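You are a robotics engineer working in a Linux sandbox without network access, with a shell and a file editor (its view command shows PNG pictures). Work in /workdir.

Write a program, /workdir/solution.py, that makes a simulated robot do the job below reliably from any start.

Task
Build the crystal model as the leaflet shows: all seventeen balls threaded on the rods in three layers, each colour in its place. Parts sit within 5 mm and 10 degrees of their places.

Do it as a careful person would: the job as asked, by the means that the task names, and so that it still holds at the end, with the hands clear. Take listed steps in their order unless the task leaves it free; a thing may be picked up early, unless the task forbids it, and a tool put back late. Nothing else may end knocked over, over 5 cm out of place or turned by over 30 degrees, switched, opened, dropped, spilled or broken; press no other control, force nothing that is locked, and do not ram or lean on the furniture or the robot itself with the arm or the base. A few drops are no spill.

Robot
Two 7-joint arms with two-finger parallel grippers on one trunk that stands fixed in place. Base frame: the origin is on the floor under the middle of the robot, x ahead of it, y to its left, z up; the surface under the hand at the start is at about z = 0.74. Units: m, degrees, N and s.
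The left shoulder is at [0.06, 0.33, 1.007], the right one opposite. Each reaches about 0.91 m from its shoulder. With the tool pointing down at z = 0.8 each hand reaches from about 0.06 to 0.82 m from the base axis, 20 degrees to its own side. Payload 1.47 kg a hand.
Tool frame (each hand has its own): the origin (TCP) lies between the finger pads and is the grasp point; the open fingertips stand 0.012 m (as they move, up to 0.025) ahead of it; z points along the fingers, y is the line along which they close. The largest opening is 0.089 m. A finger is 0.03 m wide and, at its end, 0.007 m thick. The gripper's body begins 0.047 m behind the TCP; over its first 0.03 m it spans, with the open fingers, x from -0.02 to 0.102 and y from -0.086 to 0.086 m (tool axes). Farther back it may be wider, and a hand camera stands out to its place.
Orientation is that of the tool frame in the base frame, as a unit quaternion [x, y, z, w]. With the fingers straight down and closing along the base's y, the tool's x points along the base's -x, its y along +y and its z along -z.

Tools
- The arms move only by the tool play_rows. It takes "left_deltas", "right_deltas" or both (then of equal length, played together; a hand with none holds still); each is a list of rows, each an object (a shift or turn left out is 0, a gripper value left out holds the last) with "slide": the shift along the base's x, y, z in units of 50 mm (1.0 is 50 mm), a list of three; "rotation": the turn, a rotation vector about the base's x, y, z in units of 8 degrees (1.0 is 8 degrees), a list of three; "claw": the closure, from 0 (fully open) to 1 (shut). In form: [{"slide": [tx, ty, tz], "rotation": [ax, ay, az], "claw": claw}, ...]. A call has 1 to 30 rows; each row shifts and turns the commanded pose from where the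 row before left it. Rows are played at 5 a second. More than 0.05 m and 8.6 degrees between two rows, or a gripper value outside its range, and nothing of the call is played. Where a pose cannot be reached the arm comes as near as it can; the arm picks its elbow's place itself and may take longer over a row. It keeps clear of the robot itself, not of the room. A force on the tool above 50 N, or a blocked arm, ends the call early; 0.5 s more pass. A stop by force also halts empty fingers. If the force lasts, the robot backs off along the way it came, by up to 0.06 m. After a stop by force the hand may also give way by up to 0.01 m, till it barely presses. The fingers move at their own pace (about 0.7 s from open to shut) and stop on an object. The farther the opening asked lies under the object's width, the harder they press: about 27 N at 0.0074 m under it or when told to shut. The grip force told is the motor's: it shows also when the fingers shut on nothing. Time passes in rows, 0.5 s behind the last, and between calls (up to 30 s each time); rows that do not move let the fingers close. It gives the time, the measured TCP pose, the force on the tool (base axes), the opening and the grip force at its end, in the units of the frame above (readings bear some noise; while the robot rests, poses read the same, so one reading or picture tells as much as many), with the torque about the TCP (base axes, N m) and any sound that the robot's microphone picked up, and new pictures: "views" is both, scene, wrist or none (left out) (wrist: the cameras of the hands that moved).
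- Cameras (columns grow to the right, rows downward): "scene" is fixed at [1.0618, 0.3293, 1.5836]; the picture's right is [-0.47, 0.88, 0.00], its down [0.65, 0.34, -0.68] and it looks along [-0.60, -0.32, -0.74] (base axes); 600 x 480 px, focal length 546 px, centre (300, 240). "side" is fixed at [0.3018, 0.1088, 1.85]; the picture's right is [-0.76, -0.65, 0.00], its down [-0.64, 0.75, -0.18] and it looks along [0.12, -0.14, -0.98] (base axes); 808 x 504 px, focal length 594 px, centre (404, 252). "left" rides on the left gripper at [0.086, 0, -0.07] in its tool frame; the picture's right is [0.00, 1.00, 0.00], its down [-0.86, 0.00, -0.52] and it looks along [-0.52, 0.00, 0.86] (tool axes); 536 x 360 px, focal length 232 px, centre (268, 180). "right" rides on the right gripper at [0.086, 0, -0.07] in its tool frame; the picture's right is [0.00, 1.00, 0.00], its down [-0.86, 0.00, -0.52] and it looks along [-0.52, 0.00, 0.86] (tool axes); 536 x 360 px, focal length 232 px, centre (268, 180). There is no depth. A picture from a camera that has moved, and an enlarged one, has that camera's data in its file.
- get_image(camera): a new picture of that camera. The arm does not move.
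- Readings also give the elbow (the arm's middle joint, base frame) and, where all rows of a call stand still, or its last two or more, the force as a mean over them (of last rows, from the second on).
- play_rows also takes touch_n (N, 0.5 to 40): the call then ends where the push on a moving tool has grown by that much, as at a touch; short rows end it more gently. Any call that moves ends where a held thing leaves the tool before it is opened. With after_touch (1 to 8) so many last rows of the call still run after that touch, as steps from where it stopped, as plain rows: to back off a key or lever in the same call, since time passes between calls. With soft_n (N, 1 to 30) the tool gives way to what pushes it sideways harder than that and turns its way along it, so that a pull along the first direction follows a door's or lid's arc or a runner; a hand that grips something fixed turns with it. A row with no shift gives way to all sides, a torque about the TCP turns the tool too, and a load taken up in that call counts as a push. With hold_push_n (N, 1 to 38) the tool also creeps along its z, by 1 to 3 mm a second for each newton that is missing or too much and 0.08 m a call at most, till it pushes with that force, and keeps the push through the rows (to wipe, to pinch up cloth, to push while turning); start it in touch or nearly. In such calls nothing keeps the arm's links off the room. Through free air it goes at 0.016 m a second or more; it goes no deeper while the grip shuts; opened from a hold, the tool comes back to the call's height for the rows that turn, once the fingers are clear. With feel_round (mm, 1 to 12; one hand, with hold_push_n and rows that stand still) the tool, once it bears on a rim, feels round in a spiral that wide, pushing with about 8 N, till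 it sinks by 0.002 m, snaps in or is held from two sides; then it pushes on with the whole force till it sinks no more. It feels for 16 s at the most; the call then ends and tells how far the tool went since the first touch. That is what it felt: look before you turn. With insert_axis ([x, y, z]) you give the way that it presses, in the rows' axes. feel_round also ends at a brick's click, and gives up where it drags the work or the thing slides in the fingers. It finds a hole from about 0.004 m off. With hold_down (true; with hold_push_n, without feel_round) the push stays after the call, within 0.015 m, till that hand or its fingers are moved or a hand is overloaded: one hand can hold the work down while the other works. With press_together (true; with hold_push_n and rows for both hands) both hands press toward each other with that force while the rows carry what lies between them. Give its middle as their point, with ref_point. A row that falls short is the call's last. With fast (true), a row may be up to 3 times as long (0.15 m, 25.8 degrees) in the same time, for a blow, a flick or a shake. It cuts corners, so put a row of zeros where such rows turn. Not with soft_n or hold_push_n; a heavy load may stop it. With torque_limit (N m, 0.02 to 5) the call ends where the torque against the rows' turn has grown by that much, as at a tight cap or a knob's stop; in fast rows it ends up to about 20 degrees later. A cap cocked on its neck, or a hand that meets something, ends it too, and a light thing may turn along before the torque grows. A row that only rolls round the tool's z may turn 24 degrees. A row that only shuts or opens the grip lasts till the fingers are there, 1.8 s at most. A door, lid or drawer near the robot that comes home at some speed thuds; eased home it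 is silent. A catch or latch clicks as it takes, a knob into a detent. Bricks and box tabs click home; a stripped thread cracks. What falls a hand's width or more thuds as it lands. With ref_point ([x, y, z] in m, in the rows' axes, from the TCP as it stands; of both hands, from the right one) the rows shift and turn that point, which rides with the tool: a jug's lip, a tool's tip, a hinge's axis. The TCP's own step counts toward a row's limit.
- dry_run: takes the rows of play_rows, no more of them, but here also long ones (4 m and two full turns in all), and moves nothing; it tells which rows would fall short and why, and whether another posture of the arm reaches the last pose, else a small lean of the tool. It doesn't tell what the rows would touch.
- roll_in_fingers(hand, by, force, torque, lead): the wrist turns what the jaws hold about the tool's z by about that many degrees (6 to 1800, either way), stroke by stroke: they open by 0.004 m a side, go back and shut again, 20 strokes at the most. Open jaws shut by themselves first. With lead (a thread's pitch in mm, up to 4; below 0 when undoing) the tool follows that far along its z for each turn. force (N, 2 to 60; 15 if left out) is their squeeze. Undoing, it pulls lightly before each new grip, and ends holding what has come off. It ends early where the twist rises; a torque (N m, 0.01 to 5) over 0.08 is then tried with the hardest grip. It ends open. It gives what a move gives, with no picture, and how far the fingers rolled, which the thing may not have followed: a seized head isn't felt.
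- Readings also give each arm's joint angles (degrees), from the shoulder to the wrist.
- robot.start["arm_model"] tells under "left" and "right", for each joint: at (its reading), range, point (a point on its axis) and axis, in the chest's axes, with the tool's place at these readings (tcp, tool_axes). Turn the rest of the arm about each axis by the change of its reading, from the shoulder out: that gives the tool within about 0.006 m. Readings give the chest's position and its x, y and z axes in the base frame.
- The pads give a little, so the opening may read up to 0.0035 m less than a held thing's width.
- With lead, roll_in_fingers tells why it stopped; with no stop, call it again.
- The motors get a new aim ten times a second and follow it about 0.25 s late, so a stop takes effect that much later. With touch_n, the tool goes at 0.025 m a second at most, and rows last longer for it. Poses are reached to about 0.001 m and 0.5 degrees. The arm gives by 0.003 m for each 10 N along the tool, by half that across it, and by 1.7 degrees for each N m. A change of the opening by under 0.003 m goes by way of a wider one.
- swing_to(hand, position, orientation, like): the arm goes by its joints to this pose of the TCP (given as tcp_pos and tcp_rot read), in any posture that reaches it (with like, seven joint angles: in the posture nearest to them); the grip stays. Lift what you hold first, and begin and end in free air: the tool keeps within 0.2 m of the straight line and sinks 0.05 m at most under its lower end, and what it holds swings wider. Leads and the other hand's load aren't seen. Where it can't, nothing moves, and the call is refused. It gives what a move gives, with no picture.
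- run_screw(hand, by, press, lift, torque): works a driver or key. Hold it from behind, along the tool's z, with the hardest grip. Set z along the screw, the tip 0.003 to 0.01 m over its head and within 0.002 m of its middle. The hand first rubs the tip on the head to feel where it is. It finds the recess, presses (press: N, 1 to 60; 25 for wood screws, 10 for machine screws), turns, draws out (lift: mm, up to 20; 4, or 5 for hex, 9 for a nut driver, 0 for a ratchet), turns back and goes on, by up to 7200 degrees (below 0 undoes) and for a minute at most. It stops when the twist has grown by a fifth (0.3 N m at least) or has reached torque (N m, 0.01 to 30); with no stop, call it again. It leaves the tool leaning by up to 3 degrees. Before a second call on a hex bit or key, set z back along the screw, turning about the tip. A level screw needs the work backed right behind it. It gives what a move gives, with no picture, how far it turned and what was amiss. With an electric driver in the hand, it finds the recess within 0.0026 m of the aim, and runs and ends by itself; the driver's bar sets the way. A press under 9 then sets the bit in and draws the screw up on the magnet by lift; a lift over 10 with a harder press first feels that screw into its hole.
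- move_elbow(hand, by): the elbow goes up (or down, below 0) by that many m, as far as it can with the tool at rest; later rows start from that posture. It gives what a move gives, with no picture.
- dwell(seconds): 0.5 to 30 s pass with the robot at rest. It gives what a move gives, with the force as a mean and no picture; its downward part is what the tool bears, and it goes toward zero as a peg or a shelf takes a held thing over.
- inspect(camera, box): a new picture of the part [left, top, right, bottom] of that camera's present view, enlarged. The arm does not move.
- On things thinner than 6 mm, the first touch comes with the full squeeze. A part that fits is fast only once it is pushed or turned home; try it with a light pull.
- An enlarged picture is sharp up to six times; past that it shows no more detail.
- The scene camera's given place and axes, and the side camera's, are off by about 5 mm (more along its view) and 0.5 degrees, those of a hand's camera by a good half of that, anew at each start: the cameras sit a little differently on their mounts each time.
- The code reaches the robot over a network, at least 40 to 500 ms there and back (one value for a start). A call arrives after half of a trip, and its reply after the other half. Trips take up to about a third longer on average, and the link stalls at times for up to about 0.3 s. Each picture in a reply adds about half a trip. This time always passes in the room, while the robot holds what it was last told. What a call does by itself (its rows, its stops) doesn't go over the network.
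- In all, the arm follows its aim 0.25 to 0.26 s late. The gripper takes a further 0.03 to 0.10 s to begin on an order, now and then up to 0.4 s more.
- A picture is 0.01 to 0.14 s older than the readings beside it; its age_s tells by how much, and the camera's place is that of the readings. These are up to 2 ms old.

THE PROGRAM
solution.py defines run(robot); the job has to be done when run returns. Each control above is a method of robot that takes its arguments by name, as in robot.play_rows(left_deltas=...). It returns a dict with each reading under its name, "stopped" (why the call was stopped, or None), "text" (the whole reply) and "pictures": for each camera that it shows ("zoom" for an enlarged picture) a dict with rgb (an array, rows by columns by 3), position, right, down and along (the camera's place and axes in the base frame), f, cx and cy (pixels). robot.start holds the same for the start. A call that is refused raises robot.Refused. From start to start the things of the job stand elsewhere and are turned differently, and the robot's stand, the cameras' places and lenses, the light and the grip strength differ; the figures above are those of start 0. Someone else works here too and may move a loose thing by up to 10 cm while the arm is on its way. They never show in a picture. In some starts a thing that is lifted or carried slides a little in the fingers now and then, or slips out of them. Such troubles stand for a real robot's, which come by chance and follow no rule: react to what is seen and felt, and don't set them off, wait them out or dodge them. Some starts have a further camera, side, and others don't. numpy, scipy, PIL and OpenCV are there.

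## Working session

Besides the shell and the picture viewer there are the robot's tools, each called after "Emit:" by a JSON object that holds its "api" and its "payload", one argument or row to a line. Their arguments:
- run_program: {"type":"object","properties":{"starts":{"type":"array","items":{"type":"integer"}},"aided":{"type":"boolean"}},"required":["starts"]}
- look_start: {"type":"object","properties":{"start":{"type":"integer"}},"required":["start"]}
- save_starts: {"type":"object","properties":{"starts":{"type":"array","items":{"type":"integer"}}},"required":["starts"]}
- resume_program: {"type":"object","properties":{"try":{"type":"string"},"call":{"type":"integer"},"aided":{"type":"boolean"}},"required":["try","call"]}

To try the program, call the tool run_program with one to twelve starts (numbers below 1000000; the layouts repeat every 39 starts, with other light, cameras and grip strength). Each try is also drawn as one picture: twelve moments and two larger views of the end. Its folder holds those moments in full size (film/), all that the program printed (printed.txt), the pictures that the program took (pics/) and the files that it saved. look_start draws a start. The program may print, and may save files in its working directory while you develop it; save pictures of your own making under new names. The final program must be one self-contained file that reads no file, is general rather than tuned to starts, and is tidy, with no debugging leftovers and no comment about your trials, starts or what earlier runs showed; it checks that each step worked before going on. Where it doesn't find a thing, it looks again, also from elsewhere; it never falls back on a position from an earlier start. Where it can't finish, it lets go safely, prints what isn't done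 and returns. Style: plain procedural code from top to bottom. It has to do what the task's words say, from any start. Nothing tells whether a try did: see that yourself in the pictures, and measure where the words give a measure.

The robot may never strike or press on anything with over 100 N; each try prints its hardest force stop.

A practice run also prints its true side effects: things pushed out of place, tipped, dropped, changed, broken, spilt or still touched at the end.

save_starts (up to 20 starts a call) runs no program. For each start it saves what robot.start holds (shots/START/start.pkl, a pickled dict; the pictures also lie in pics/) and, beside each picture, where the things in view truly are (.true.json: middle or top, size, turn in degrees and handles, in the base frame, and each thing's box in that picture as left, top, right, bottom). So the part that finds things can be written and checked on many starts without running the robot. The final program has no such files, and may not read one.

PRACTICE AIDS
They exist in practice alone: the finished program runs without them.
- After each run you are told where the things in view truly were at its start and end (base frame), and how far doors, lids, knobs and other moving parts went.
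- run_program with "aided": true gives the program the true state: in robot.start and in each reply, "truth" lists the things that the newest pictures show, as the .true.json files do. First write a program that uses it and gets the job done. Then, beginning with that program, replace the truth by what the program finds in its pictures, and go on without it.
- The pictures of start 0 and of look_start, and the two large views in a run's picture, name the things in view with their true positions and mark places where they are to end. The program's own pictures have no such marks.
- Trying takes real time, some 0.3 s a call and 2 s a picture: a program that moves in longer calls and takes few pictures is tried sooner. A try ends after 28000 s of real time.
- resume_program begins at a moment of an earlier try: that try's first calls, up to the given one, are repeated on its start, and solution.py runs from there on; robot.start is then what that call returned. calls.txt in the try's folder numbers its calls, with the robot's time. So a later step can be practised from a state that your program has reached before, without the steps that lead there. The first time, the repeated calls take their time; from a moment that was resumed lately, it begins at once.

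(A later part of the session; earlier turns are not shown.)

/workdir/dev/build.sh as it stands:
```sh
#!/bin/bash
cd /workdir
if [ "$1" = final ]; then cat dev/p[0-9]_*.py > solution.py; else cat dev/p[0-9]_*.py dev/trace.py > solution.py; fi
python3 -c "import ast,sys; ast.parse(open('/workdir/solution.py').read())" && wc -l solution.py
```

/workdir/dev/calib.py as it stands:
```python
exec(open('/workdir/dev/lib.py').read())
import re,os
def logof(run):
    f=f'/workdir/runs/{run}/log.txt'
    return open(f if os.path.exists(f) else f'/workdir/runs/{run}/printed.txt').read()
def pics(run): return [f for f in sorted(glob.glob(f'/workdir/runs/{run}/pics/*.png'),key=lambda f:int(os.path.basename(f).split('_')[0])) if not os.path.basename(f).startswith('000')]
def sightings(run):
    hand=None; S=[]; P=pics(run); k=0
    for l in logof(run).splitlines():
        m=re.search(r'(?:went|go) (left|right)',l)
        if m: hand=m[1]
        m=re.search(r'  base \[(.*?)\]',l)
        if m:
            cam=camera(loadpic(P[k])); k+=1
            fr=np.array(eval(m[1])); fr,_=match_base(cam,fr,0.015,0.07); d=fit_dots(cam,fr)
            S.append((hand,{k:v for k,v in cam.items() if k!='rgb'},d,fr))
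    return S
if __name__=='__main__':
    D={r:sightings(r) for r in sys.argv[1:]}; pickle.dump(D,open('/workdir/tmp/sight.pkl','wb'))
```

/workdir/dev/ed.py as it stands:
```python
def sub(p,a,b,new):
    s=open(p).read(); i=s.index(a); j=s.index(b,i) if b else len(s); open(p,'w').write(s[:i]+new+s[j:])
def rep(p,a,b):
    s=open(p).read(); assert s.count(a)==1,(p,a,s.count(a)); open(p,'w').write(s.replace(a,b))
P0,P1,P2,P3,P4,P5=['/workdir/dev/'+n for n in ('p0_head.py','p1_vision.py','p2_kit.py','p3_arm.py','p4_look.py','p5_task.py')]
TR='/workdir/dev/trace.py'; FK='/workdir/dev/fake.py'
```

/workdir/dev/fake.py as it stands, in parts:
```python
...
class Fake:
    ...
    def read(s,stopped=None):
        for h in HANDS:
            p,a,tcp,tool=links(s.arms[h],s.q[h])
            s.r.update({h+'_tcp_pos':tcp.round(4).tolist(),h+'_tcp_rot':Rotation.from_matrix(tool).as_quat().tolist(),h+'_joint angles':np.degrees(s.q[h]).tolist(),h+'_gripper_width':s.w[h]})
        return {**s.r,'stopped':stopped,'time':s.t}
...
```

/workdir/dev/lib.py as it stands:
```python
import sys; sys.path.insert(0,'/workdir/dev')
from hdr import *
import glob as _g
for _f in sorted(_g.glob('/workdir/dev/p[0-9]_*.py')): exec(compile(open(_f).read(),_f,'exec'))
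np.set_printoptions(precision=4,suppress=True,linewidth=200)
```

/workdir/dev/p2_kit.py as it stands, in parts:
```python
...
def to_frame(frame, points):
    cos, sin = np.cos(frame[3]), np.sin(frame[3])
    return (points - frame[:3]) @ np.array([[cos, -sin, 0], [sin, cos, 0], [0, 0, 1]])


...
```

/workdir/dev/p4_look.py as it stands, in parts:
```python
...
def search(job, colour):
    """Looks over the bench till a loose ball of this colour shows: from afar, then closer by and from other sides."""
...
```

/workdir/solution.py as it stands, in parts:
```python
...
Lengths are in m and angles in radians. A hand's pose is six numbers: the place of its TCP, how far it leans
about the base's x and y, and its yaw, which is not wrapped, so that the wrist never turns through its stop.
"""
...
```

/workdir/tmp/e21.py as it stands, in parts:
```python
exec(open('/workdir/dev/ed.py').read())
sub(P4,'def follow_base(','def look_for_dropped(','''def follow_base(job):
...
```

Emit:
{"api": "run_program", "payload": {
  "starts": [148575,479023,70180,204344,603356,134230]
}}

```text
start 148575: the program ran to its end; ended at 601 s after 364 calls; force stops 0; side effects: cm ball09 on the floor; picture: runs/021_start148575/film.png
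truly, at the start (base frame, m): blue ball middle [0.689, -0.117, 0.767], turned 97.0 degrees; blue ball middle [0.485, 0.237, 0.759], turned 49.0 degrees; blue ball middle [0.467, 0.02, 0.759], turned 134.0 degrees; blue ball middle [0.581, 0.344, 0.767], turned -152.0 degrees; blue ball middle [0.818, 0.405, 0.759], turned 28.0 degrees; blue ball middle [0.746, -0.055, 0.767], turned -74.0 degrees; blue ball middle [0.728, 0.271, 0.767], turned 5.0 degrees; orange ball middle [0.427, 0.156, 0.759], turned -113.0 degrees; orange ball middle [0.793, 0.141, 0.759], turned -68.0 degrees; orange ball middle [0.661, 0.454, 0.759], turned -164.0 degrees; blue ball middle [0.518, -0.21, 0.767], turned -114.0 degrees; blue ball middle [0.56, -0.106, 0.767], turned 95.0 degrees; blue ball middle [0.435, -0.161, 0.759], turned 88.0 degrees; blue ball middle [0.704, 0.366, 0.768], turned 9.0 degrees; blue ball middle [0.661, 0.29, 0.767], turned 43.0 degrees; blue ball middle [0.414, 0.37, 0.759], turned -115.0 degrees
truly, at the end (base frame, m): blue ball middle [0.63, 0.111, 0.783], turned 0.0 degrees; blue ball middle [0.63, 0.029, 0.783], turned 111.0 degrees; blue ball middle [0.595, 0.05, 0.783], turned 117.0 degrees; blue ball middle [0.581, 0.344, 0.767], turned -152.0 degrees; blue ball middle [0.818, 0.405, 0.759], turned 28.0 degrees; blue ball middle [0.666, 0.09, 0.783], turned -44.0 degrees; blue ball middle [0.63, 0.07, 0.784], turned 11.0 degrees; orange ball middle [0.642, 0.091, 0.815], turned -15.0 degrees; orange ball middle [-0.398, 0.486, 0.02], turned -7.0 degrees; orange ball middle [0.642, 0.049, 0.815], turned 133.0 degrees; blue ball middle [0.518, -0.21, 0.767], turned -114.0 degrees; blue ball middle [0.595, 0.091, 0.783], turned -3.0 degrees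; blue ball middle [0.435, -0.161, 0.759], turned 88.0 degrees; blue ball middle [0.704, 0.366, 0.767], turned 9.0 degrees; blue ball middle [0.666, 0.05, 0.783], turned 49.0 degrees; blue ball middle [0.414, 0.37, 0.759], turned -115.0 degrees
cameras ['scene', 'right', 'left', 'side']
Not done: 8 of the 17 balls are not in place (no loose orange ball is to be seen).
{'=== step': 18, 'threaded True': 9, 'threaded False': 6, 'put down': 2, 'look False': 1, 'SEARCH': 1, 'left the tool': 0, 'STOP': 2, 'FAILED': 6, 'seated False': 0, 'DROPPED': 5, 'OUTLINE': 0} t 600.9

start 479023: the program ran to its end; ended at 795 s after 498 calls; force stops 0; side effects: none; picture: runs/021_start479023/film.png
truly, at the start (base frame, m): blue ball middle [0.71, -0.224, 0.767], turned 86.0 degrees; blue ball middle [0.601, 0.32, 0.759], turned -45.0 degrees; blue ball middle [0.829, -0.34, 0.759], turned 162.0 degrees; blue ball middle [0.523, -0.075, 0.759], turned -84.0 degrees; blue ball middle [0.734, 0.198, 0.767], turned -42.0 degrees; blue ball middle [0.743, -0.377, 0.767], turned -26.0 degrees; blue ball middle [0.716, 0.038, 0.767], turned -13.0 degrees; orange ball middle [0.528, -0.226, 0.759], turned 167.0 degrees; orange ball middle [0.702, 0.313, 0.759], turned 134.0 degrees; orange ball middle [0.661, 0.135, 0.768], turned -158.0 degrees; blue ball middle [0.646, -0.37, 0.767], turned -79.0 degrees; blue ball middle [0.492, -0.447, 0.759], turned -112.0 degrees; blue ball middle [0.621, -0.23, 0.767], turned 8.0 degrees; blue ball middle [0.85, 0.249, 0.759], turned -109.0 degrees; blue ball middle [0.493, 0.133, 0.759], turned -58.0 degrees; blue ball middle [0.474, 0.204, 0.759], turned -13.0 degrees
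truly, at the end (base frame, m): blue ball middle [0.715, -0.1, 0.783], turned 58.0 degrees; blue ball middle [0.644, -0.059, 0.846], turned -145.0 degrees; blue ball middle [0.645, -0.059, 0.783], turned 144.0 degrees; blue ball middle [0.68, -0.08, 0.783], turned -102.0 degrees; blue ball middle [0.68, -0.08, 0.846], turned 103.0 degrees; blue ball middle [0.68, -0.039, 0.783], turned 9.0 degrees; blue ball middle [0.68, -0.039, 0.846], turned -21.0 degrees; orange ball middle [0.692, -0.059, 0.815], turned 167.0 degrees; orange ball middle [0.656, -0.08, 0.815], turned -125.0 degrees; orange ball middle [0.692, -0.1, 0.815], turned -102.0 degrees; blue ball middle [0.68, -0.121, 0.783], turned -82.0 degrees; blue ball middle [0.645, -0.101, 0.783], turned -62.0 degrees; blue ball middle [0.716, -0.059, 0.783], turned 19.0 degrees; blue ball middle [0.716, -0.1, 0.846], turned -102.0 degrees; blue ball middle [0.716, -0.059, 0.846], turned -125.0 degrees; blue ball middle [0.68, -0.121, 0.846], turned 6.0 degrees
cameras ['scene', 'right', 'left', 'side']
All 17 balls were seen in their places.
{'=== step': 29, 'threaded True': 17, 'threaded False': 9, 'put down': 2, 'look False': 2, 'SEARCH': 0, 'left the tool': 0, 'STOP': 3, 'FAILED': 9, 'seated False': 1, 'DROPPED': 8, 'OUTLINE': 1} t 795.1

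start 70180: the program ran to its end; ended at 838 s after 535 calls; force stops 0; side effects: cm ball17 on the floor; picture: runs/021_start70180/film.png
truly, at the start (base frame, m): blue ball middle [0.522, -0.235, 0.767], turned 77.0 degrees; blue ball middle [0.572, 0.444, 0.759], turned -8.0 degrees; blue ball middle [0.728, -0.111, 0.767], turned 119.0 degrees; blue ball middle [0.631, 0.312, 0.767], turned -126.0 degrees; blue ball middle [0.467, 0.437, 0.759], turned 63.0 degrees; blue ball middle [0.788, -0.041, 0.76], turned -57.0 degrees; blue ball middle [0.536, 0.327, 0.767], turned -137.0 degrees; orange ball middle [0.749, 0.122, 0.767], turned 18.0 degrees; orange ball middle [0.727, 0.303, 0.767], turned 121.0 degrees; orange ball middle [0.777, 0.384, 0.759], turned -33.0 degrees; blue ball middle [0.445, -0.114, 0.759], turned 50.0 degrees; blue ball middle [0.662, -0.134, 0.767], turned 162.0 degrees; blue ball middle [0.744, 0.031, 0.767], turned 7.0 degrees; blue ball middle [0.425, 0.241, 0.759], turned -112.0 degrees; blue ball middle [0.568, 0.224, 0.767], turned 92.0 degrees; blue ball middle [0.662, 0.457, 0.759], turned -152.0 degrees
truly, at the end (base frame, m): blue ball middle [0.63, 0.111, 0.846], turned 125.0 degrees; blue ball middle [0.63, 0.07, 0.846], turned 8.0 degrees; blue ball middle [0.594, 0.05, 0.783], turned 149.0 degrees; blue ball middle [0.63, 0.07, 0.783], turned -122.0 degrees; blue ball middle [0.594, 0.091, 0.783], turned -1.0 degrees; blue ball middle [0.666, 0.05, 0.846], turned 170.0 degrees; blue ball middle [0.63, 0.029, 0.783], turned -98.0 degrees; orange ball middle [0.642, 0.091, 0.815], turned 46.0 degrees; orange ball middle [0.642, 0.05, 0.815], turned 120.0 degrees; orange ball middle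 [0.606, 0.07, 0.815], turned -33.0 degrees; blue ball middle [0.63, 0.029, 0.846], turned -148.0 degrees; blue ball middle [0.63, 0.111, 0.783], turned 158.0 degrees; blue ball middle [0.666, 0.091, 0.783], turned 139.0 degrees; blue ball middle [0.594, 0.091, 0.846], turned -120.0 degrees; blue ball middle [0.666, 0.05, 0.783], turned 36.0 degrees; blue ball middle [0.666, 0.091, 0.846], turned -78.0 degrees
cameras ['scene', 'right', 'left', 'side']
Not done: 1 of the 17 balls are not in place (no loose white ball is to be seen).
{'=== step': 31, 'threaded True': 16, 'threaded False': 8, 'put down': 2, 'look False': 6, 'SEARCH': 1, 'left the tool': 0, 'STOP': 5, 'FAILED': 8, 'seated False': 1, 'DROPPED': 6, 'OUTLINE': 2} t 838.0

start 204344: the program ran to its end; ended at 852 s after 530 calls; force stops 0; side effects: none; picture: runs/021_start204344/film.png
truly, at the start (base frame, m): blue ball middle [0.744, -0.058, 0.76], turned 112.0 degrees; blue ball middle [0.425, 0.033, 0.759], turned 44.0 degrees; blue ball middle [0.583, -0.428, 0.759], turned -130.0 degrees; blue ball middle [0.334, 0.105, 0.759], turned 115.0 degrees; blue ball middle [0.747, 0.01, 0.759], turned 93.0 degrees; blue ball middle [0.515, -0.385, 0.759], turned -88.0 degrees; blue ball middle [0.696, -0.134, 0.767], turned -85.0 degrees; orange ball middle [0.538, -0.272, 0.767], turned -118.0 degrees; orange ball middle [0.734, 0.408, 0.76], turned 138.0 degrees; orange ball middle [0.693, 0.18, 0.767], turned 28.0 degrees; blue ball middle [0.406, -0.324, 0.759], turned 178.0 degrees; blue ball middle [0.417, -0.036, 0.759], turned 9.0 degrees; blue ball middle [0.65, -0.263, 0.767], turned 35.0 degrees; blue ball middle [0.588, 0.2, 0.767], turned 133.0 degrees; blue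 ball middle [0.4, -0.188, 0.759], turned 117.0 degrees; blue ball middle [0.389, 0.23, 0.759], turned 75.0 degrees
truly, at the end (base frame, m): blue ball middle [0.545, -0.009, 0.846], turned -165.0 degrees; blue ball middle [0.58, -0.029, 0.783], turned 22.0 degrees; blue ball middle [0.58, 0.011, 0.846], turned -71.0 degrees; blue ball middle [0.616, -0.009, 0.846], turned 78.0 degrees; blue ball middle [0.58, -0.071, 0.846], turned 120.0 degrees; blue ball middle [0.544, -0.05, 0.783], turned -99.0 degrees; blue ball middle [0.616, -0.009, 0.783], turned -94.0 degrees; orange ball middle [0.592, -0.009, 0.815], turned -113.0 degrees; orange ball middle [0.556, -0.03, 0.815], turned 98.0 degrees; orange ball middle [0.592, -0.05, 0.815], turned 16.0 degrees; blue ball middle [0.545, -0.009, 0.783], turned -119.0 degrees; blue ball middle [0.616, -0.05, 0.783], turned 14.0 degrees; blue ball middle [0.58, 0.011, 0.783], turned 97.0 degrees; blue ball middle [0.58, -0.03, 0.846], turned 140.0 degrees; blue ball middle [0.58, -0.071, 0.783], turned 58.0 degrees; blue ball middle [0.616, -0.05, 0.846], turned 128.0 degrees
cameras ['scene', 'right', 'left', 'side']
All 17 balls were seen in their places.
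{'=== step': 33, 'threaded True': 17, 'threaded False': 7, 'put down': 6, 'look False': 5, 'SEARCH': 0, 'left the tool': 0, 'STOP': 7, 'FAILED': 9, 'seated False': 1, 'DROPPED': 5, 'OUTLINE': 0} t 852.0

start 603356: the program ran to its end; ended at 713 s after 498 calls; force stops 0; side effects: none; picture: runs/021_start603356/film.png
truly, at the start (base frame, m): blue ball middle [0.631, 0.202, 0.767], turned -91.0 degrees; blue ball middle [0.348, 0.041, 0.759], turned -54.0 degrees; blue ball middle [0.739, -0.05, 0.759], turned -91.0 degrees; blue ball middle [0.693, 0.06, 0.767], turned -79.0 degrees; blue ball middle [0.417, 0.138, 0.759], turned -121.0 degrees; blue ball middle [0.634, -0.105, 0.767], turned -53.0 degrees; blue ball middle [0.413, 0.041, 0.759], turned 97.0 degrees; orange ball middle [0.473, -0.269, 0.767], turned 6.0 degrees; orange ball middle [0.567, 0.242, 0.767], turned -64.0 degrees; orange ball middle [0.76, 0.303, 0.759], turned 13.0 degrees; blue ball middle [0.647, -0.443, 0.759], turned 0.0 degrees; blue ball middle [0.327, -0.127, 0.759], turned 66.0 degrees; blue ball middle [0.439, -0.337, 0.759], turned 48.0 degrees; blue ball middle [0.657, 0.437, 0.759], turned -125.0 degrees; blue ball middle [0.467, 0.408, 0.759], turned 166.0 degrees; blue ball middle [0.316, 0.253, 0.759], turned 164.0 degrees
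truly, at the end (base frame, m): blue ball middle [0.58, 0.061, 0.783], turned -165.0 degrees; blue ball middle [0.58, -0.021, 0.783], turned -74.0 degrees; blue ball middle [0.545, 0.041, 0.783], turned 15.0 degrees; blue ball middle [0.58, 0.02, 0.783], turned -52.0 degrees; blue ball middle [0.615, 0.041, 0.783], turned -103.0 degrees; blue ball middle [0.616, 0.0, 0.783], turned 105.0 degrees; orange ball middle [0.556, 0.02, 0.815], turned 13.0 degrees; orange ball middle [0.592, 0.041, 0.815], turned -59.0 degrees; orange ball middle [0.592, 0.0, 0.815], turned -22.0 degrees; blue ball middle [0.58, -0.021, 0.846], turned 62.0 degrees; blue ball middle [0.545, 0.041, 0.847], turned 95.0 degrees; blue ball middle [0.58, 0.02, 0.846], turned 59.0 degrees; blue ball middle [0.58, 0.062, 0.846], turned 178.0 degrees; blue ball middle [0.616, 0.0, 0.846], turned 169.0 degrees; blue ball middle [0.616, 0.041, 0.846], turned -148.0 degrees; white ball middle [0.544, 0.0, 0.846], turned 171.0 degrees
cameras ['scene', 'right', 'left', 'side']
All 17 balls were seen in their places.
{'=== step': 28, 'threaded True': 17, 'threaded False': 9, 'put down': 5, 'look False': 1, 'SEARCH': 0, 'left the tool': 0, 'STOP': 9, 'FAILED': 9, 'seated False': 0, 'DROPPED': 5, 'OUTLINE': 2} t 712.6

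start 134230: the program ran to its end; ended at 705 s after 490 calls; force stops 0; side effects: none; picture: runs/021_start134230/film.png
truly, at the start (base frame, m): blue ball middle [0.427, -0.238, 0.759], turned -11.0 degrees; blue ball middle [0.438, 0.169, 0.759], turned -137.0 degrees; blue ball middle [0.693, -0.176, 0.767], turned 19.0 degrees; blue ball middle [0.352, 0.412, 0.76], turned 39.0 degrees; blue ball middle [0.384, 0.25, 0.759], turned -114.0 degrees; blue ball middle [0.743, 0.089, 0.759], turned 58.0 degrees; blue ball middle [0.69, 0.009, 0.767], turned -170.0 degrees; orange ball middle [0.472, -0.162, 0.767], turned -139.0 degrees; orange ball middle [0.591, 0.539, 0.759], turned -108.0 degrees; orange ball middle [0.784, 0.45, 0.759], turned -147.0 degrees; blue ball middle [0.372, 0.076, 0.759], turned -73.0 degrees; blue ball middle [0.507, 0.302, 0.767], turned 75.0 degrees; blue ball middle [0.358, -0.03, 0.759], turned 107.0 degrees; blue ball middle [0.437, 0.319, 0.759], turned -18.0 degrees; blue ball middle [0.451, 0.499, 0.759], turned 11.0 degrees; blue ball middle [0.487, 0.236, 0.767], turned 5.0 degrees
truly, at the end (base frame, m): blue ball middle [0.544, 0.141, 0.846], turned -1.0 degrees; blue ball middle [0.58, 0.161, 0.783], turned -148.0 degrees; blue ball middle [0.616, 0.141, 0.846], turned 123.0 degrees; blue ball middle [0.616, 0.1, 0.846], turned 77.0 degrees; blue ball middle [0.545, 0.099, 0.783], turned -127.0 degrees; blue ball middle [0.58, 0.079, 0.783], turned -147.0 degrees; blue ball middle [0.616, 0.1, 0.783], turned -158.0 degrees; orange ball middle [0.556, 0.12, 0.815], turned -152.0 degrees; orange ball middle [0.592, 0.1, 0.815], turned -119.0 degrees; orange ball middle [0.592, 0.141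, 0.815], turned -165.0 degrees; blue ball middle [0.544, 0.141, 0.783], turned -135.0 degrees; blue ball middle [0.58, 0.12, 0.783], turned 55.0 degrees; blue ball middle [0.58, 0.12, 0.846], turned 23.0 degrees; blue ball middle [0.58, 0.161, 0.846], turned -75.0 degrees; blue ball middle [0.58, 0.079, 0.846], turned 46.0 degrees; blue ball middle [0.615, 0.14, 0.783], turned 98.0 degrees
cameras ['scene', 'right', 'left', 'side']
All 17 balls were seen in their places.
{'=== step': 24, 'threaded True': 17, 'threaded False': 7, 'put down': 1, 'look False': 0, 'SEARCH': 0, 'left the tool': 1, 'STOP': 3, 'FAILED': 7, 'seated False': 0, 'DROPPED': 6, 'OUTLINE': 0} t 705.4
```

```bash
cd /workdir; cat tmp/drops.py; python3 - <<'E'
exec(open('/workdir/dev/calib.py').read().split("if __name__")[0])
for f in sorted(glob.glob('/workdir/runs/0[12][0-9]_*/log.txt')):
    L=open(f).read().splitlines(); run=f.split('/')[-2]
    ks=[l for l in L if '  kit ' in l]
    if not ks: continue
    kit=np.array(eval(re.search(r'kit \d+ (\[.*?\])',ks[-1])[1]))
    last=None
    for i,l in enumerate(L):
        if 'fingers 0.028' in l: last=np.array(eval(re.search(r'at (\[.*?\])',l)[1]))
        if 'LETGO' in l or 'left the tool' in l:
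            p=np.array(eval(re.search(r'(\[.*?\])',l)[1])[:3]) if 'LETGO' in l else to_frame(kit,np.array(eval(re.search(r' at (\[.*?\])',l)[1])[:3]))
            nxt=[m for m in L[i:i+12] if 'noted' in m]
            print(run,'LETGO' if 'LETGO' in l else 'slip ',p.round(3),'from',to_frame(kit,last).round(2)[:2],'moved %.2f'%np.linalg.norm((p-to_frame(kit,last))[:2]), nxt[-1].split('known')[1] if nxt else '')
E
grep -n "LETGO\|SEARCH" runs/021_start148575/log.txt runs/021_start70180/log.txt
```

```text
import glob,re,os
for d in sorted(glob.glob('/workdir/runs/01[1-9]_*')):
    f=d+'/log.txt'
    if not os.path.exists(f): continue
    L=open(f).read().splitlines()
    for i,l in enumerate(L):
        if 'DROPPED' in l:
            grip=[x for x in L[:i] if 'fingers 0.028' in x][-1]
            hand=[x for x in L[:i] if 'in hand' in x][-1]
            stop=[x for x in L[max(0,i-6):i] if 'left the tool' in x]
            plan=[x for x in L[:i] if ' plan ' in x][-1]
            t0=float(grip.split()[0]); 
            g=eval(re.search(r'at (\[.*?\])',grip)[1])
            s=stop[-1] if stop else None
            at=eval(re.search(r'at (\[.*?\])',s)[1]) if s else None
            aim=eval(re.search(r'aim (\[.*?\])',s)[1]) if s else None
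            import numpy as np
            print(os.path.basename(d), 'dt %.1f'%(float(s.split()[0])-t0) if s else 'no stop', re.search(r'in hand (.*) w',hand)[1][:70], 'moved %.3f left %.3f'%(np.linalg.norm(np.subtract(at[:3],g)),np.linalg.norm(np.subtract(at[:2],aim[:2]))) if s else '', at and at[3:5])
011_start102 slip  [-0.213  0.29   0.054] from [-0.21  0.3 ] moved 0.01  {'blue': 4, 'orange': 0, 'white': 1}
013_start221 slip  [-0.015  0.115  0.137] from [-0.11  0.39] moved 0.29  {'blue': 4, 'orange': 0, 'white': 2}
014_start1016 slip  [-0.172 -0.138  0.088] from [-0.25 -0.18] moved 0.09  {'blue': 9, 'orange': 3, 'white': 3}
014_start1016 slip  [0.011 0.107 0.133] from [0.03 0.4 ] moved 0.30  {'blue': 2, 'orange': 0, 'white': 5}
014_start230 slip  [-0.09   0.203  0.099] from [-0.15  0.32] moved 0.13  {'blue': 3, 'orange': 0, 'white': 2}
016_start330333 slip  [0.077 0.377 0.058] from [0.08 0.38] moved 0.00  {'blue': 6, 'orange': 2, 'white': 1}
016_start330333 slip  [0.059 0.143 0.115] from [0.15 0.3 ] moved 0.18  {'blue': 6, 'orange': 1, 'white': 1}
016_start40963 slip  [-0.19   0.031  0.062] from [-0.19  0.03] moved 0.00  {'blue': 9, 'orange': 3, 'white': 1}
016_start833253 slip  [0.113 0.022 0.066] from [0.11 0.02] moved 0.00  {'blue': 13, 'orange': 1, 'white': 2}
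016_start833253 slip  [-0.009  0.207  0.105] from [-0.01  0.36] moved 0.15  {'blue': 14, 'orange': 3, 'white': 3}
016_start833253 slip  [-0.242  0.153  0.056] from [-0.24  0.15] moved 0.00  {'blue': 8, 'orange': 3, 'white': 4}
016_start833253 slip  [ 0.071 -0.051  0.153] from [ 0.14 -0.07] moved 0.07  {'blue': 0, 'orange': 0, 'white': 5}
016_start951838 slip  [-0.001  0.027  0.172] from [0.   0.13] moved 0.11  {'blue': 13, 'orange': 3, 'white': 1}
016_start951838 slip  [ 0.05  -0.141  0.072] from [ 0.05 -0.14] moved 0.00  {'blue': 13, 'orange': 3, 'white': 1}
016_start951838 slip  [-0.008  0.133  0.12 ] from [-0.05  0.29] moved 0.16  {'blue': 4, 'orange': 0, 'white': 1}
017_start833253 slip  [0.136 0.189 0.062] from [0.14 0.19] moved 0.00  {'blue': 9, 'orange': 2, 'white': 2}
018_start148575 LETGO [ 0.086 -0.071  0.127] from [ 0.07 -0.04] moved 0.04  {'blue': 13, 'orange': 3, 'white': 1}
018_start148575 LETGO [-0.037 -0.074  0.154] from [-0.02 -0.03] moved 0.05  {'blue': 10, 'orange': 3, 'white': 1}
018_start148575 LETGO [-0.069  0.059  0.154] from [-0.04  0.02] moved 0.05  {'blue': 9, 'orange': 3, 'white': 1}
018_start204344 LETGO [ 0.116 -0.106  0.084] from [ 0.09 -0.09] moved 0.03  {'blue': 13, 'orange': 3, 'white': 2}
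018_start204344 LETGO [ 0.03  -0.076  0.159] from [ 0.02 -0.03] moved 0.05  {'blue': 11, 'orange': 3, 'white': 2}
018_start204344 LETGO [-0.054 -0.021  0.163] from [-0.04  0.02] moved 0.04  {'blue': 9, 'orange': 4, 'white': 2}
018_start204344 LETGO [-0.064 -0.335  0.066] from [-0.06 -0.3 ] moved 0.03  {'blue': 7, 'orange': 4, 'white': 2}
018_start204344 LETGO [-0.083 -0.422  0.09 ] from [-0.08 -0.37] moved 0.05  {'blue': 1, 'orange': 0, 'white': 3}
018_start204344 LETGO [ 0.016 -0.153  0.076] from [ 0.01 -0.12] moved 0.03  {'blue': 0, 'orange': 0, 'white': 3}
018_start479023 LETGO [-0.082  0.022  0.153] from [-0.04  0.03] moved 0.05  {'blue': 10, 'orange': 3, 'white': 1}
018_start479023 LETGO [-0.008 -0.064  0.171] from [-0.   -0.02] moved 0.05  {'blue': 6, 'orange': 0, 'white': 2}
018_start479023 LETGO [-0.096 -0.206  0.101] from [-0.07 -0.16] moved 0.05  {'blue': 5, 'orange': 0, 'white': 2}
018_start479023 LETGO [-0.114 -0.157  0.098] from [-0.09 -0.12] moved 0.05  {'blue': 0, 'orange': 0, 'white': 0}
018_start603356 LETGO [0.058 0.02  0.168] from [0.01 0.01] moved 0.05  {'blue': 13, 'orange': 3, 'white': 2}
018_start603356 LETGO [-0.001  0.091  0.155] from [0.   0.04] moved 0.05  {'blue': 6, 'orange': 2, 'white': 3}
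018_start603356 LETGO [0.071 0.357 0.071] from [0.07 0.31] moved 0.05  {'blue': 4, 'orange': 0, 'white': 3}
018_start603356 LETGO [ 0.053 -0.355  0.079] from [ 0.04 -0.31] moved 0.05  {'blue': 3, 'orange': 0, 'white': 4}
018_start603356 LETGO [ 0.043 -0.205  0.084] from [ 0.02 -0.16] moved 0.05  {'blue': 0, 'orange': 0, 'white': 4}
018_start70180 LETGO [0.076 0.039 0.16 ] from [0.04 0.03] moved 0.03  {'blue': 6, 'orange': 3, 'white': 1}
018_start70180 LETGO [-0.017 -0.057  0.163] from [-0.03 -0.02] moved 0.04  {'blue': 0, 'orange': 0, 'white': 2}
020_start319009 slip  [0.063 0.129 0.133] from [0.14 0.49] moved 0.37  {'blue': 5, 'orange': 0, 'white': 1}
020_start490493 slip  [0.012 0.041 0.167] from [0.04 0.2 ] moved 0.16  {'blue': 10, 'orange': 3, 'white': 1}
020_start490493 slip  [-0.242 -0.177  0.062] from [-0.24 -0.18] moved 0.00  {'blue': 8, 'orange': 1, 'white': 2}
021_start134230 slip  [-0.105 -0.005  0.136] from [-0.21 -0.04] moved 0.11  {'blue': 8, 'orange': 3, 'white': 2}
021_start134230 LETGO [-0.107 -0.274  0.076] from [-0.09 -0.23] moved 0.04  {'blue': 6, 'orange': 1, 'white': 3}
021_start134230 LETGO [ 0.06  -0.086  0.143] from [ 0.05 -0.04] moved 0.04  {'blue': 5, 'orange': 0, 'white': 5}
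021_start134230 LETGO [-0.139  0.196  0.064] from [-0.11  0.16] moved 0.04  {'blue': 3, 'orange': 0, 'white': 5}
021_start134230 LETGO [-0.118  0.347  0.065] from [-0.1  0.3] moved 0.05  {'blue': 2, 'orange': 0, 'white': 6}
021_start134230 LETGO [ 0.111 -0.175  0.083] from [ 0.08 -0.14] moved 0.05  {'blue': 0, 'orange': 0, 'white': 6}
021_start148575 LETGO [0.032 0.167 0.087] from [0.03 0.13] moved 0.04  {'blue': 11, 'orange': 3, 'white': 1}
021_start148575 LETGO [ 0.037 -0.104  0.133] from [ 0.03 -0.07] moved 0.04  {'blue': 10, 'orange': 3, 'white': 1}
021_start148575 LETGO [-0.115  0.058  0.123] from [-0.08  0.05] moved 0.04  {'blue': 6, 'orange': 3, 'white': 3}
021_start148575 LETGO [0.022 0.181 0.112] from [0.02 0.13] moved 0.05  {'blue': 6, 'orange': 2, 'white': 4}
021_start148575 LETGO [-0.079  0.028  0.15 ] from [-0.06  0.02] moved 0.02  {'blue': 7, 'orange': 0, 'white': 4}
021_start204344 LETGO [-0.067 -0.085  0.129] from [-0.04 -0.06] moved 0.04  {'blue': 9, 'orange': 3, 'white': 2}
021_start204344 LETGO [0.055 0.078 0.146] from [0.04 0.04] moved 0.04  {'blue': 6, 'orange': 2, 'white': 3}
021_start204344 LETGO [-0.05   0.087  0.138] from [-0.02  0.06] moved 0.04  {'blue': 4, 'orange': 0, 'white': 3}
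021_start204344 LETGO [ 0.001 -0.077  0.156] from [-0.   -0.03] moved 0.05  {'blue': 4, 'orange': 0, 'white': 4}
021_start204344 LETGO [-0.022 -0.056  0.164] from [-0.03 -0.02] moved 0.04  {'blue': 1, 'orange': 0, 'white': 6}
021_start479023 LETGO [0.032 0.112 0.123] from [0.02 0.08] moved 0.04  {'blue': 13, 'orange': 3, 'white': 1}
021_start479023 LETGO [ 0.038 -0.119  0.116] from [ 0.04 -0.08] moved 0.04  {'blue': 11, 'orange': 3, 'white': 2}
021_start479023 LETGO [-0.123  0.034  0.114] from [-0.09  0.01] moved 0.04  {'blue': 9, 'orange': 3, 'white': 5}
021_start479023 LETGO [-0.134 -0.127  0.078] from [-0.11 -0.1 ] moved 0.04  {'blue': 6, 'orange': 3, 'white': 5}
021_start479023 LETGO [0.009 0.284 0.089] from [0.   0.23] moved 0.05  {'blue': 6, 'orange': 1, 'white': 5}
021_start479023 LETGO [-0.074  0.091  0.128] from [-0.05  0.08] moved 0.03  {'blue': 3, 'orange': 0, 'white': 5}
021_start479023 LETGO [-0.044  0.102  0.137] from [-0.04  0.06] moved 0.04  {'blue': 1, 'orange': 0, 'white': 5}
021_start479023 LETGO [-0.161 -0.242  0.063] from [-0.14 -0.2 ] moved 0.05  {'blue': 0, 'orange': 0, 'white': 4}
021_start603356 LETGO [0.11  0.04  0.124] from [0.08 0.03] moved 0.04  {'blue': 13, 'orange': 3, 'white': 3}
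021_start603356 LETGO [ 0.054 -0.126  0.105] from [ 0.05 -0.09] moved 0.04  {'blue': 12, 'orange': 3, 'white': 3}
021_start603356 LETGO [-0.121  0.077  0.113] from [-0.09  0.05] moved 0.04  {'blue': 9, 'orange': 3, 'white': 4}
021_start603356 LETGO [-0.186 -0.108  0.091] from [-0.15 -0.08] moved 0.05  {'blue': 6, 'orange': 0, 'white': 4}
021_start603356 LETGO [ 0.037 -0.183  0.089] from [ 0.02 -0.14] moved 0.05  {'blue': 0, 'orange': 0, 'white': 3}
021_start70180 LETGO [ 0.085 -0.018  0.156] from [0.05 0.01] moved 0.04  {'blue': 12, 'orange': 3, 'white': 2}
021_start70180 LETGO [-0.031  0.1    0.147] from [-0.01  0.06] moved 0.04  {'blue': 11, 'orange': 3, 'white': 2}
021_start70180 LETGO [-0.152  0.124  0.09 ] from [-0.13  0.1 ] moved 0.03  {'blue': 8, 'orange': 3, 'white': 5}
021_start70180 LETGO [-0.008  0.109  0.145] from [-0.01  0.07] moved 0.04  {'blue': 6, 'orange': 0, 'white': 5}
021_start70180 LETGO [-0.066 -0.091  0.126] from [-0.03 -0.07] moved 0.04  {'blue': 2, 'orange': 0, 'white': 6}
021_start70180 LETGO [ 0.083 -0.262  0.083] from [ 0.06 -0.22] moved 0.05  {'blue': 0, 'orange': 0, 'white': 1}
runs/021_start148575/log.txt:108: 137.8 p27 LETGO 2 [0.032, 0.167, 0.087]
runs/021_start148575/log.txt:143: 193.4 p39 LETGO 3 [0.037, -0.104, 0.133]
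runs/021_start148575/log.txt:239: 359.0 p69 LETGO 7 [-0.115, 0.058, 0.123]
runs/021_start148575/log.txt:285: 439.3 p82 LETGO 8 [0.022, 0.181, 0.112]
runs/021_start148575/log.txt:329: 499.6 p97 LETGO 9 [-0.079, 0.028, 0.15]
runs/021_start148575/log.txt:336: 506.8 p99 SEARCH orange
runs/021_start70180/log.txt:88: 103.2 p22 LETGO 1 [0.085, -0.018, 0.156]
runs/021_start70180/log.txt:127: 161.9 p36 LETGO 2 [-0.031, 0.1, 0.147]
runs/021_start70180/log.txt:201: 278.2 p62 LETGO 5 [-0.152, 0.124, 0.09]
runs/021_start70180/log.txt:299: 423.1 p93 LETGO 10 [-0.008, 0.109, 0.145]
runs/021_start70180/log.txt:406: 589.9 p129 LETGO 14 [-0.066, -0.091, 0.126]
runs/021_start70180/log.txt:509: 720.1 p158 LETGO 16 [0.083, -0.262, 0.083]
runs/021_start70180/log.txt:525: 740.1 p161 SEARCH white
```

```bash
cd /workdir; python3 - <<'E'
exec(open('/workdir/dev/ed.py').read())
rep(P0,"about the base's x and y, and its yaw","about the robot's x and y, and its yaw")
E
dev/build.sh final; awk 'length>120{print FILENAME": "FNR}' solution.py; python3 -m pyflakes solution.py 2>&1 | head; grep -n "open(\|pickle\|truth\|print(" solution.py
python3 - <<'E'
import ast,re
s=open('/workdir/solution.py').read(); t=ast.parse(s)
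names=[n.name for n in t.body if isinstance(n,(ast.FunctionDef,ast.ClassDef))]
for n in t.body:
    if isinstance(n,ast.Assign):
        names+=[x.id for tg in n.targets for x in ast.walk(tg) if isinstance(x,ast.Name)]
print('unused:',[n for n in names if len(re.findall(r'\b'+n+r'\b',s))<2])
import random,os
tried={int(d.split('start')[1]) for d in os.listdir('/workdir/runs') if 'start' in d}
random.seed(5); lay=list(range(39)); random.shuffle(lay)
out=[l+39*random.randrange(300,25000) for l in lay]
print([o for o in out if o in tried], out[:12], out[12:24], out[24:36], out[36:])
E
cp solution.py bak/solution_022_final.py; mkdir -p bak/022; cp dev/p[0-9]_*.py bak/022/
```

```text
1430 solution.py
python3.13: No module named pyflakes
1423:        print(f"All {len(STEPS)} balls were seen in their places.")
1425:        print(f"Not done: {len(STEPS) - len(job.built)} of the {len(STEPS)} balls are not in place ({trouble}).")
1430:            print(f"Not done: the {hand} hand is not clear ({trouble}).")
unused: []
[] [224468, 381405, 412507, 265882, 700829, 877949, 811351, 273421, 243849, 894279, 263303, 501458] [393547, 39262, 473267, 541930, 223787, 197894, 348829, 94932, 435786, 396812, 782436, 760764] [16007, 773343, 878053, 916098, 443544, 96068, 407816, 465826, 402834, 626082, 901709, 415234] [247839, 626674, 615592]
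```

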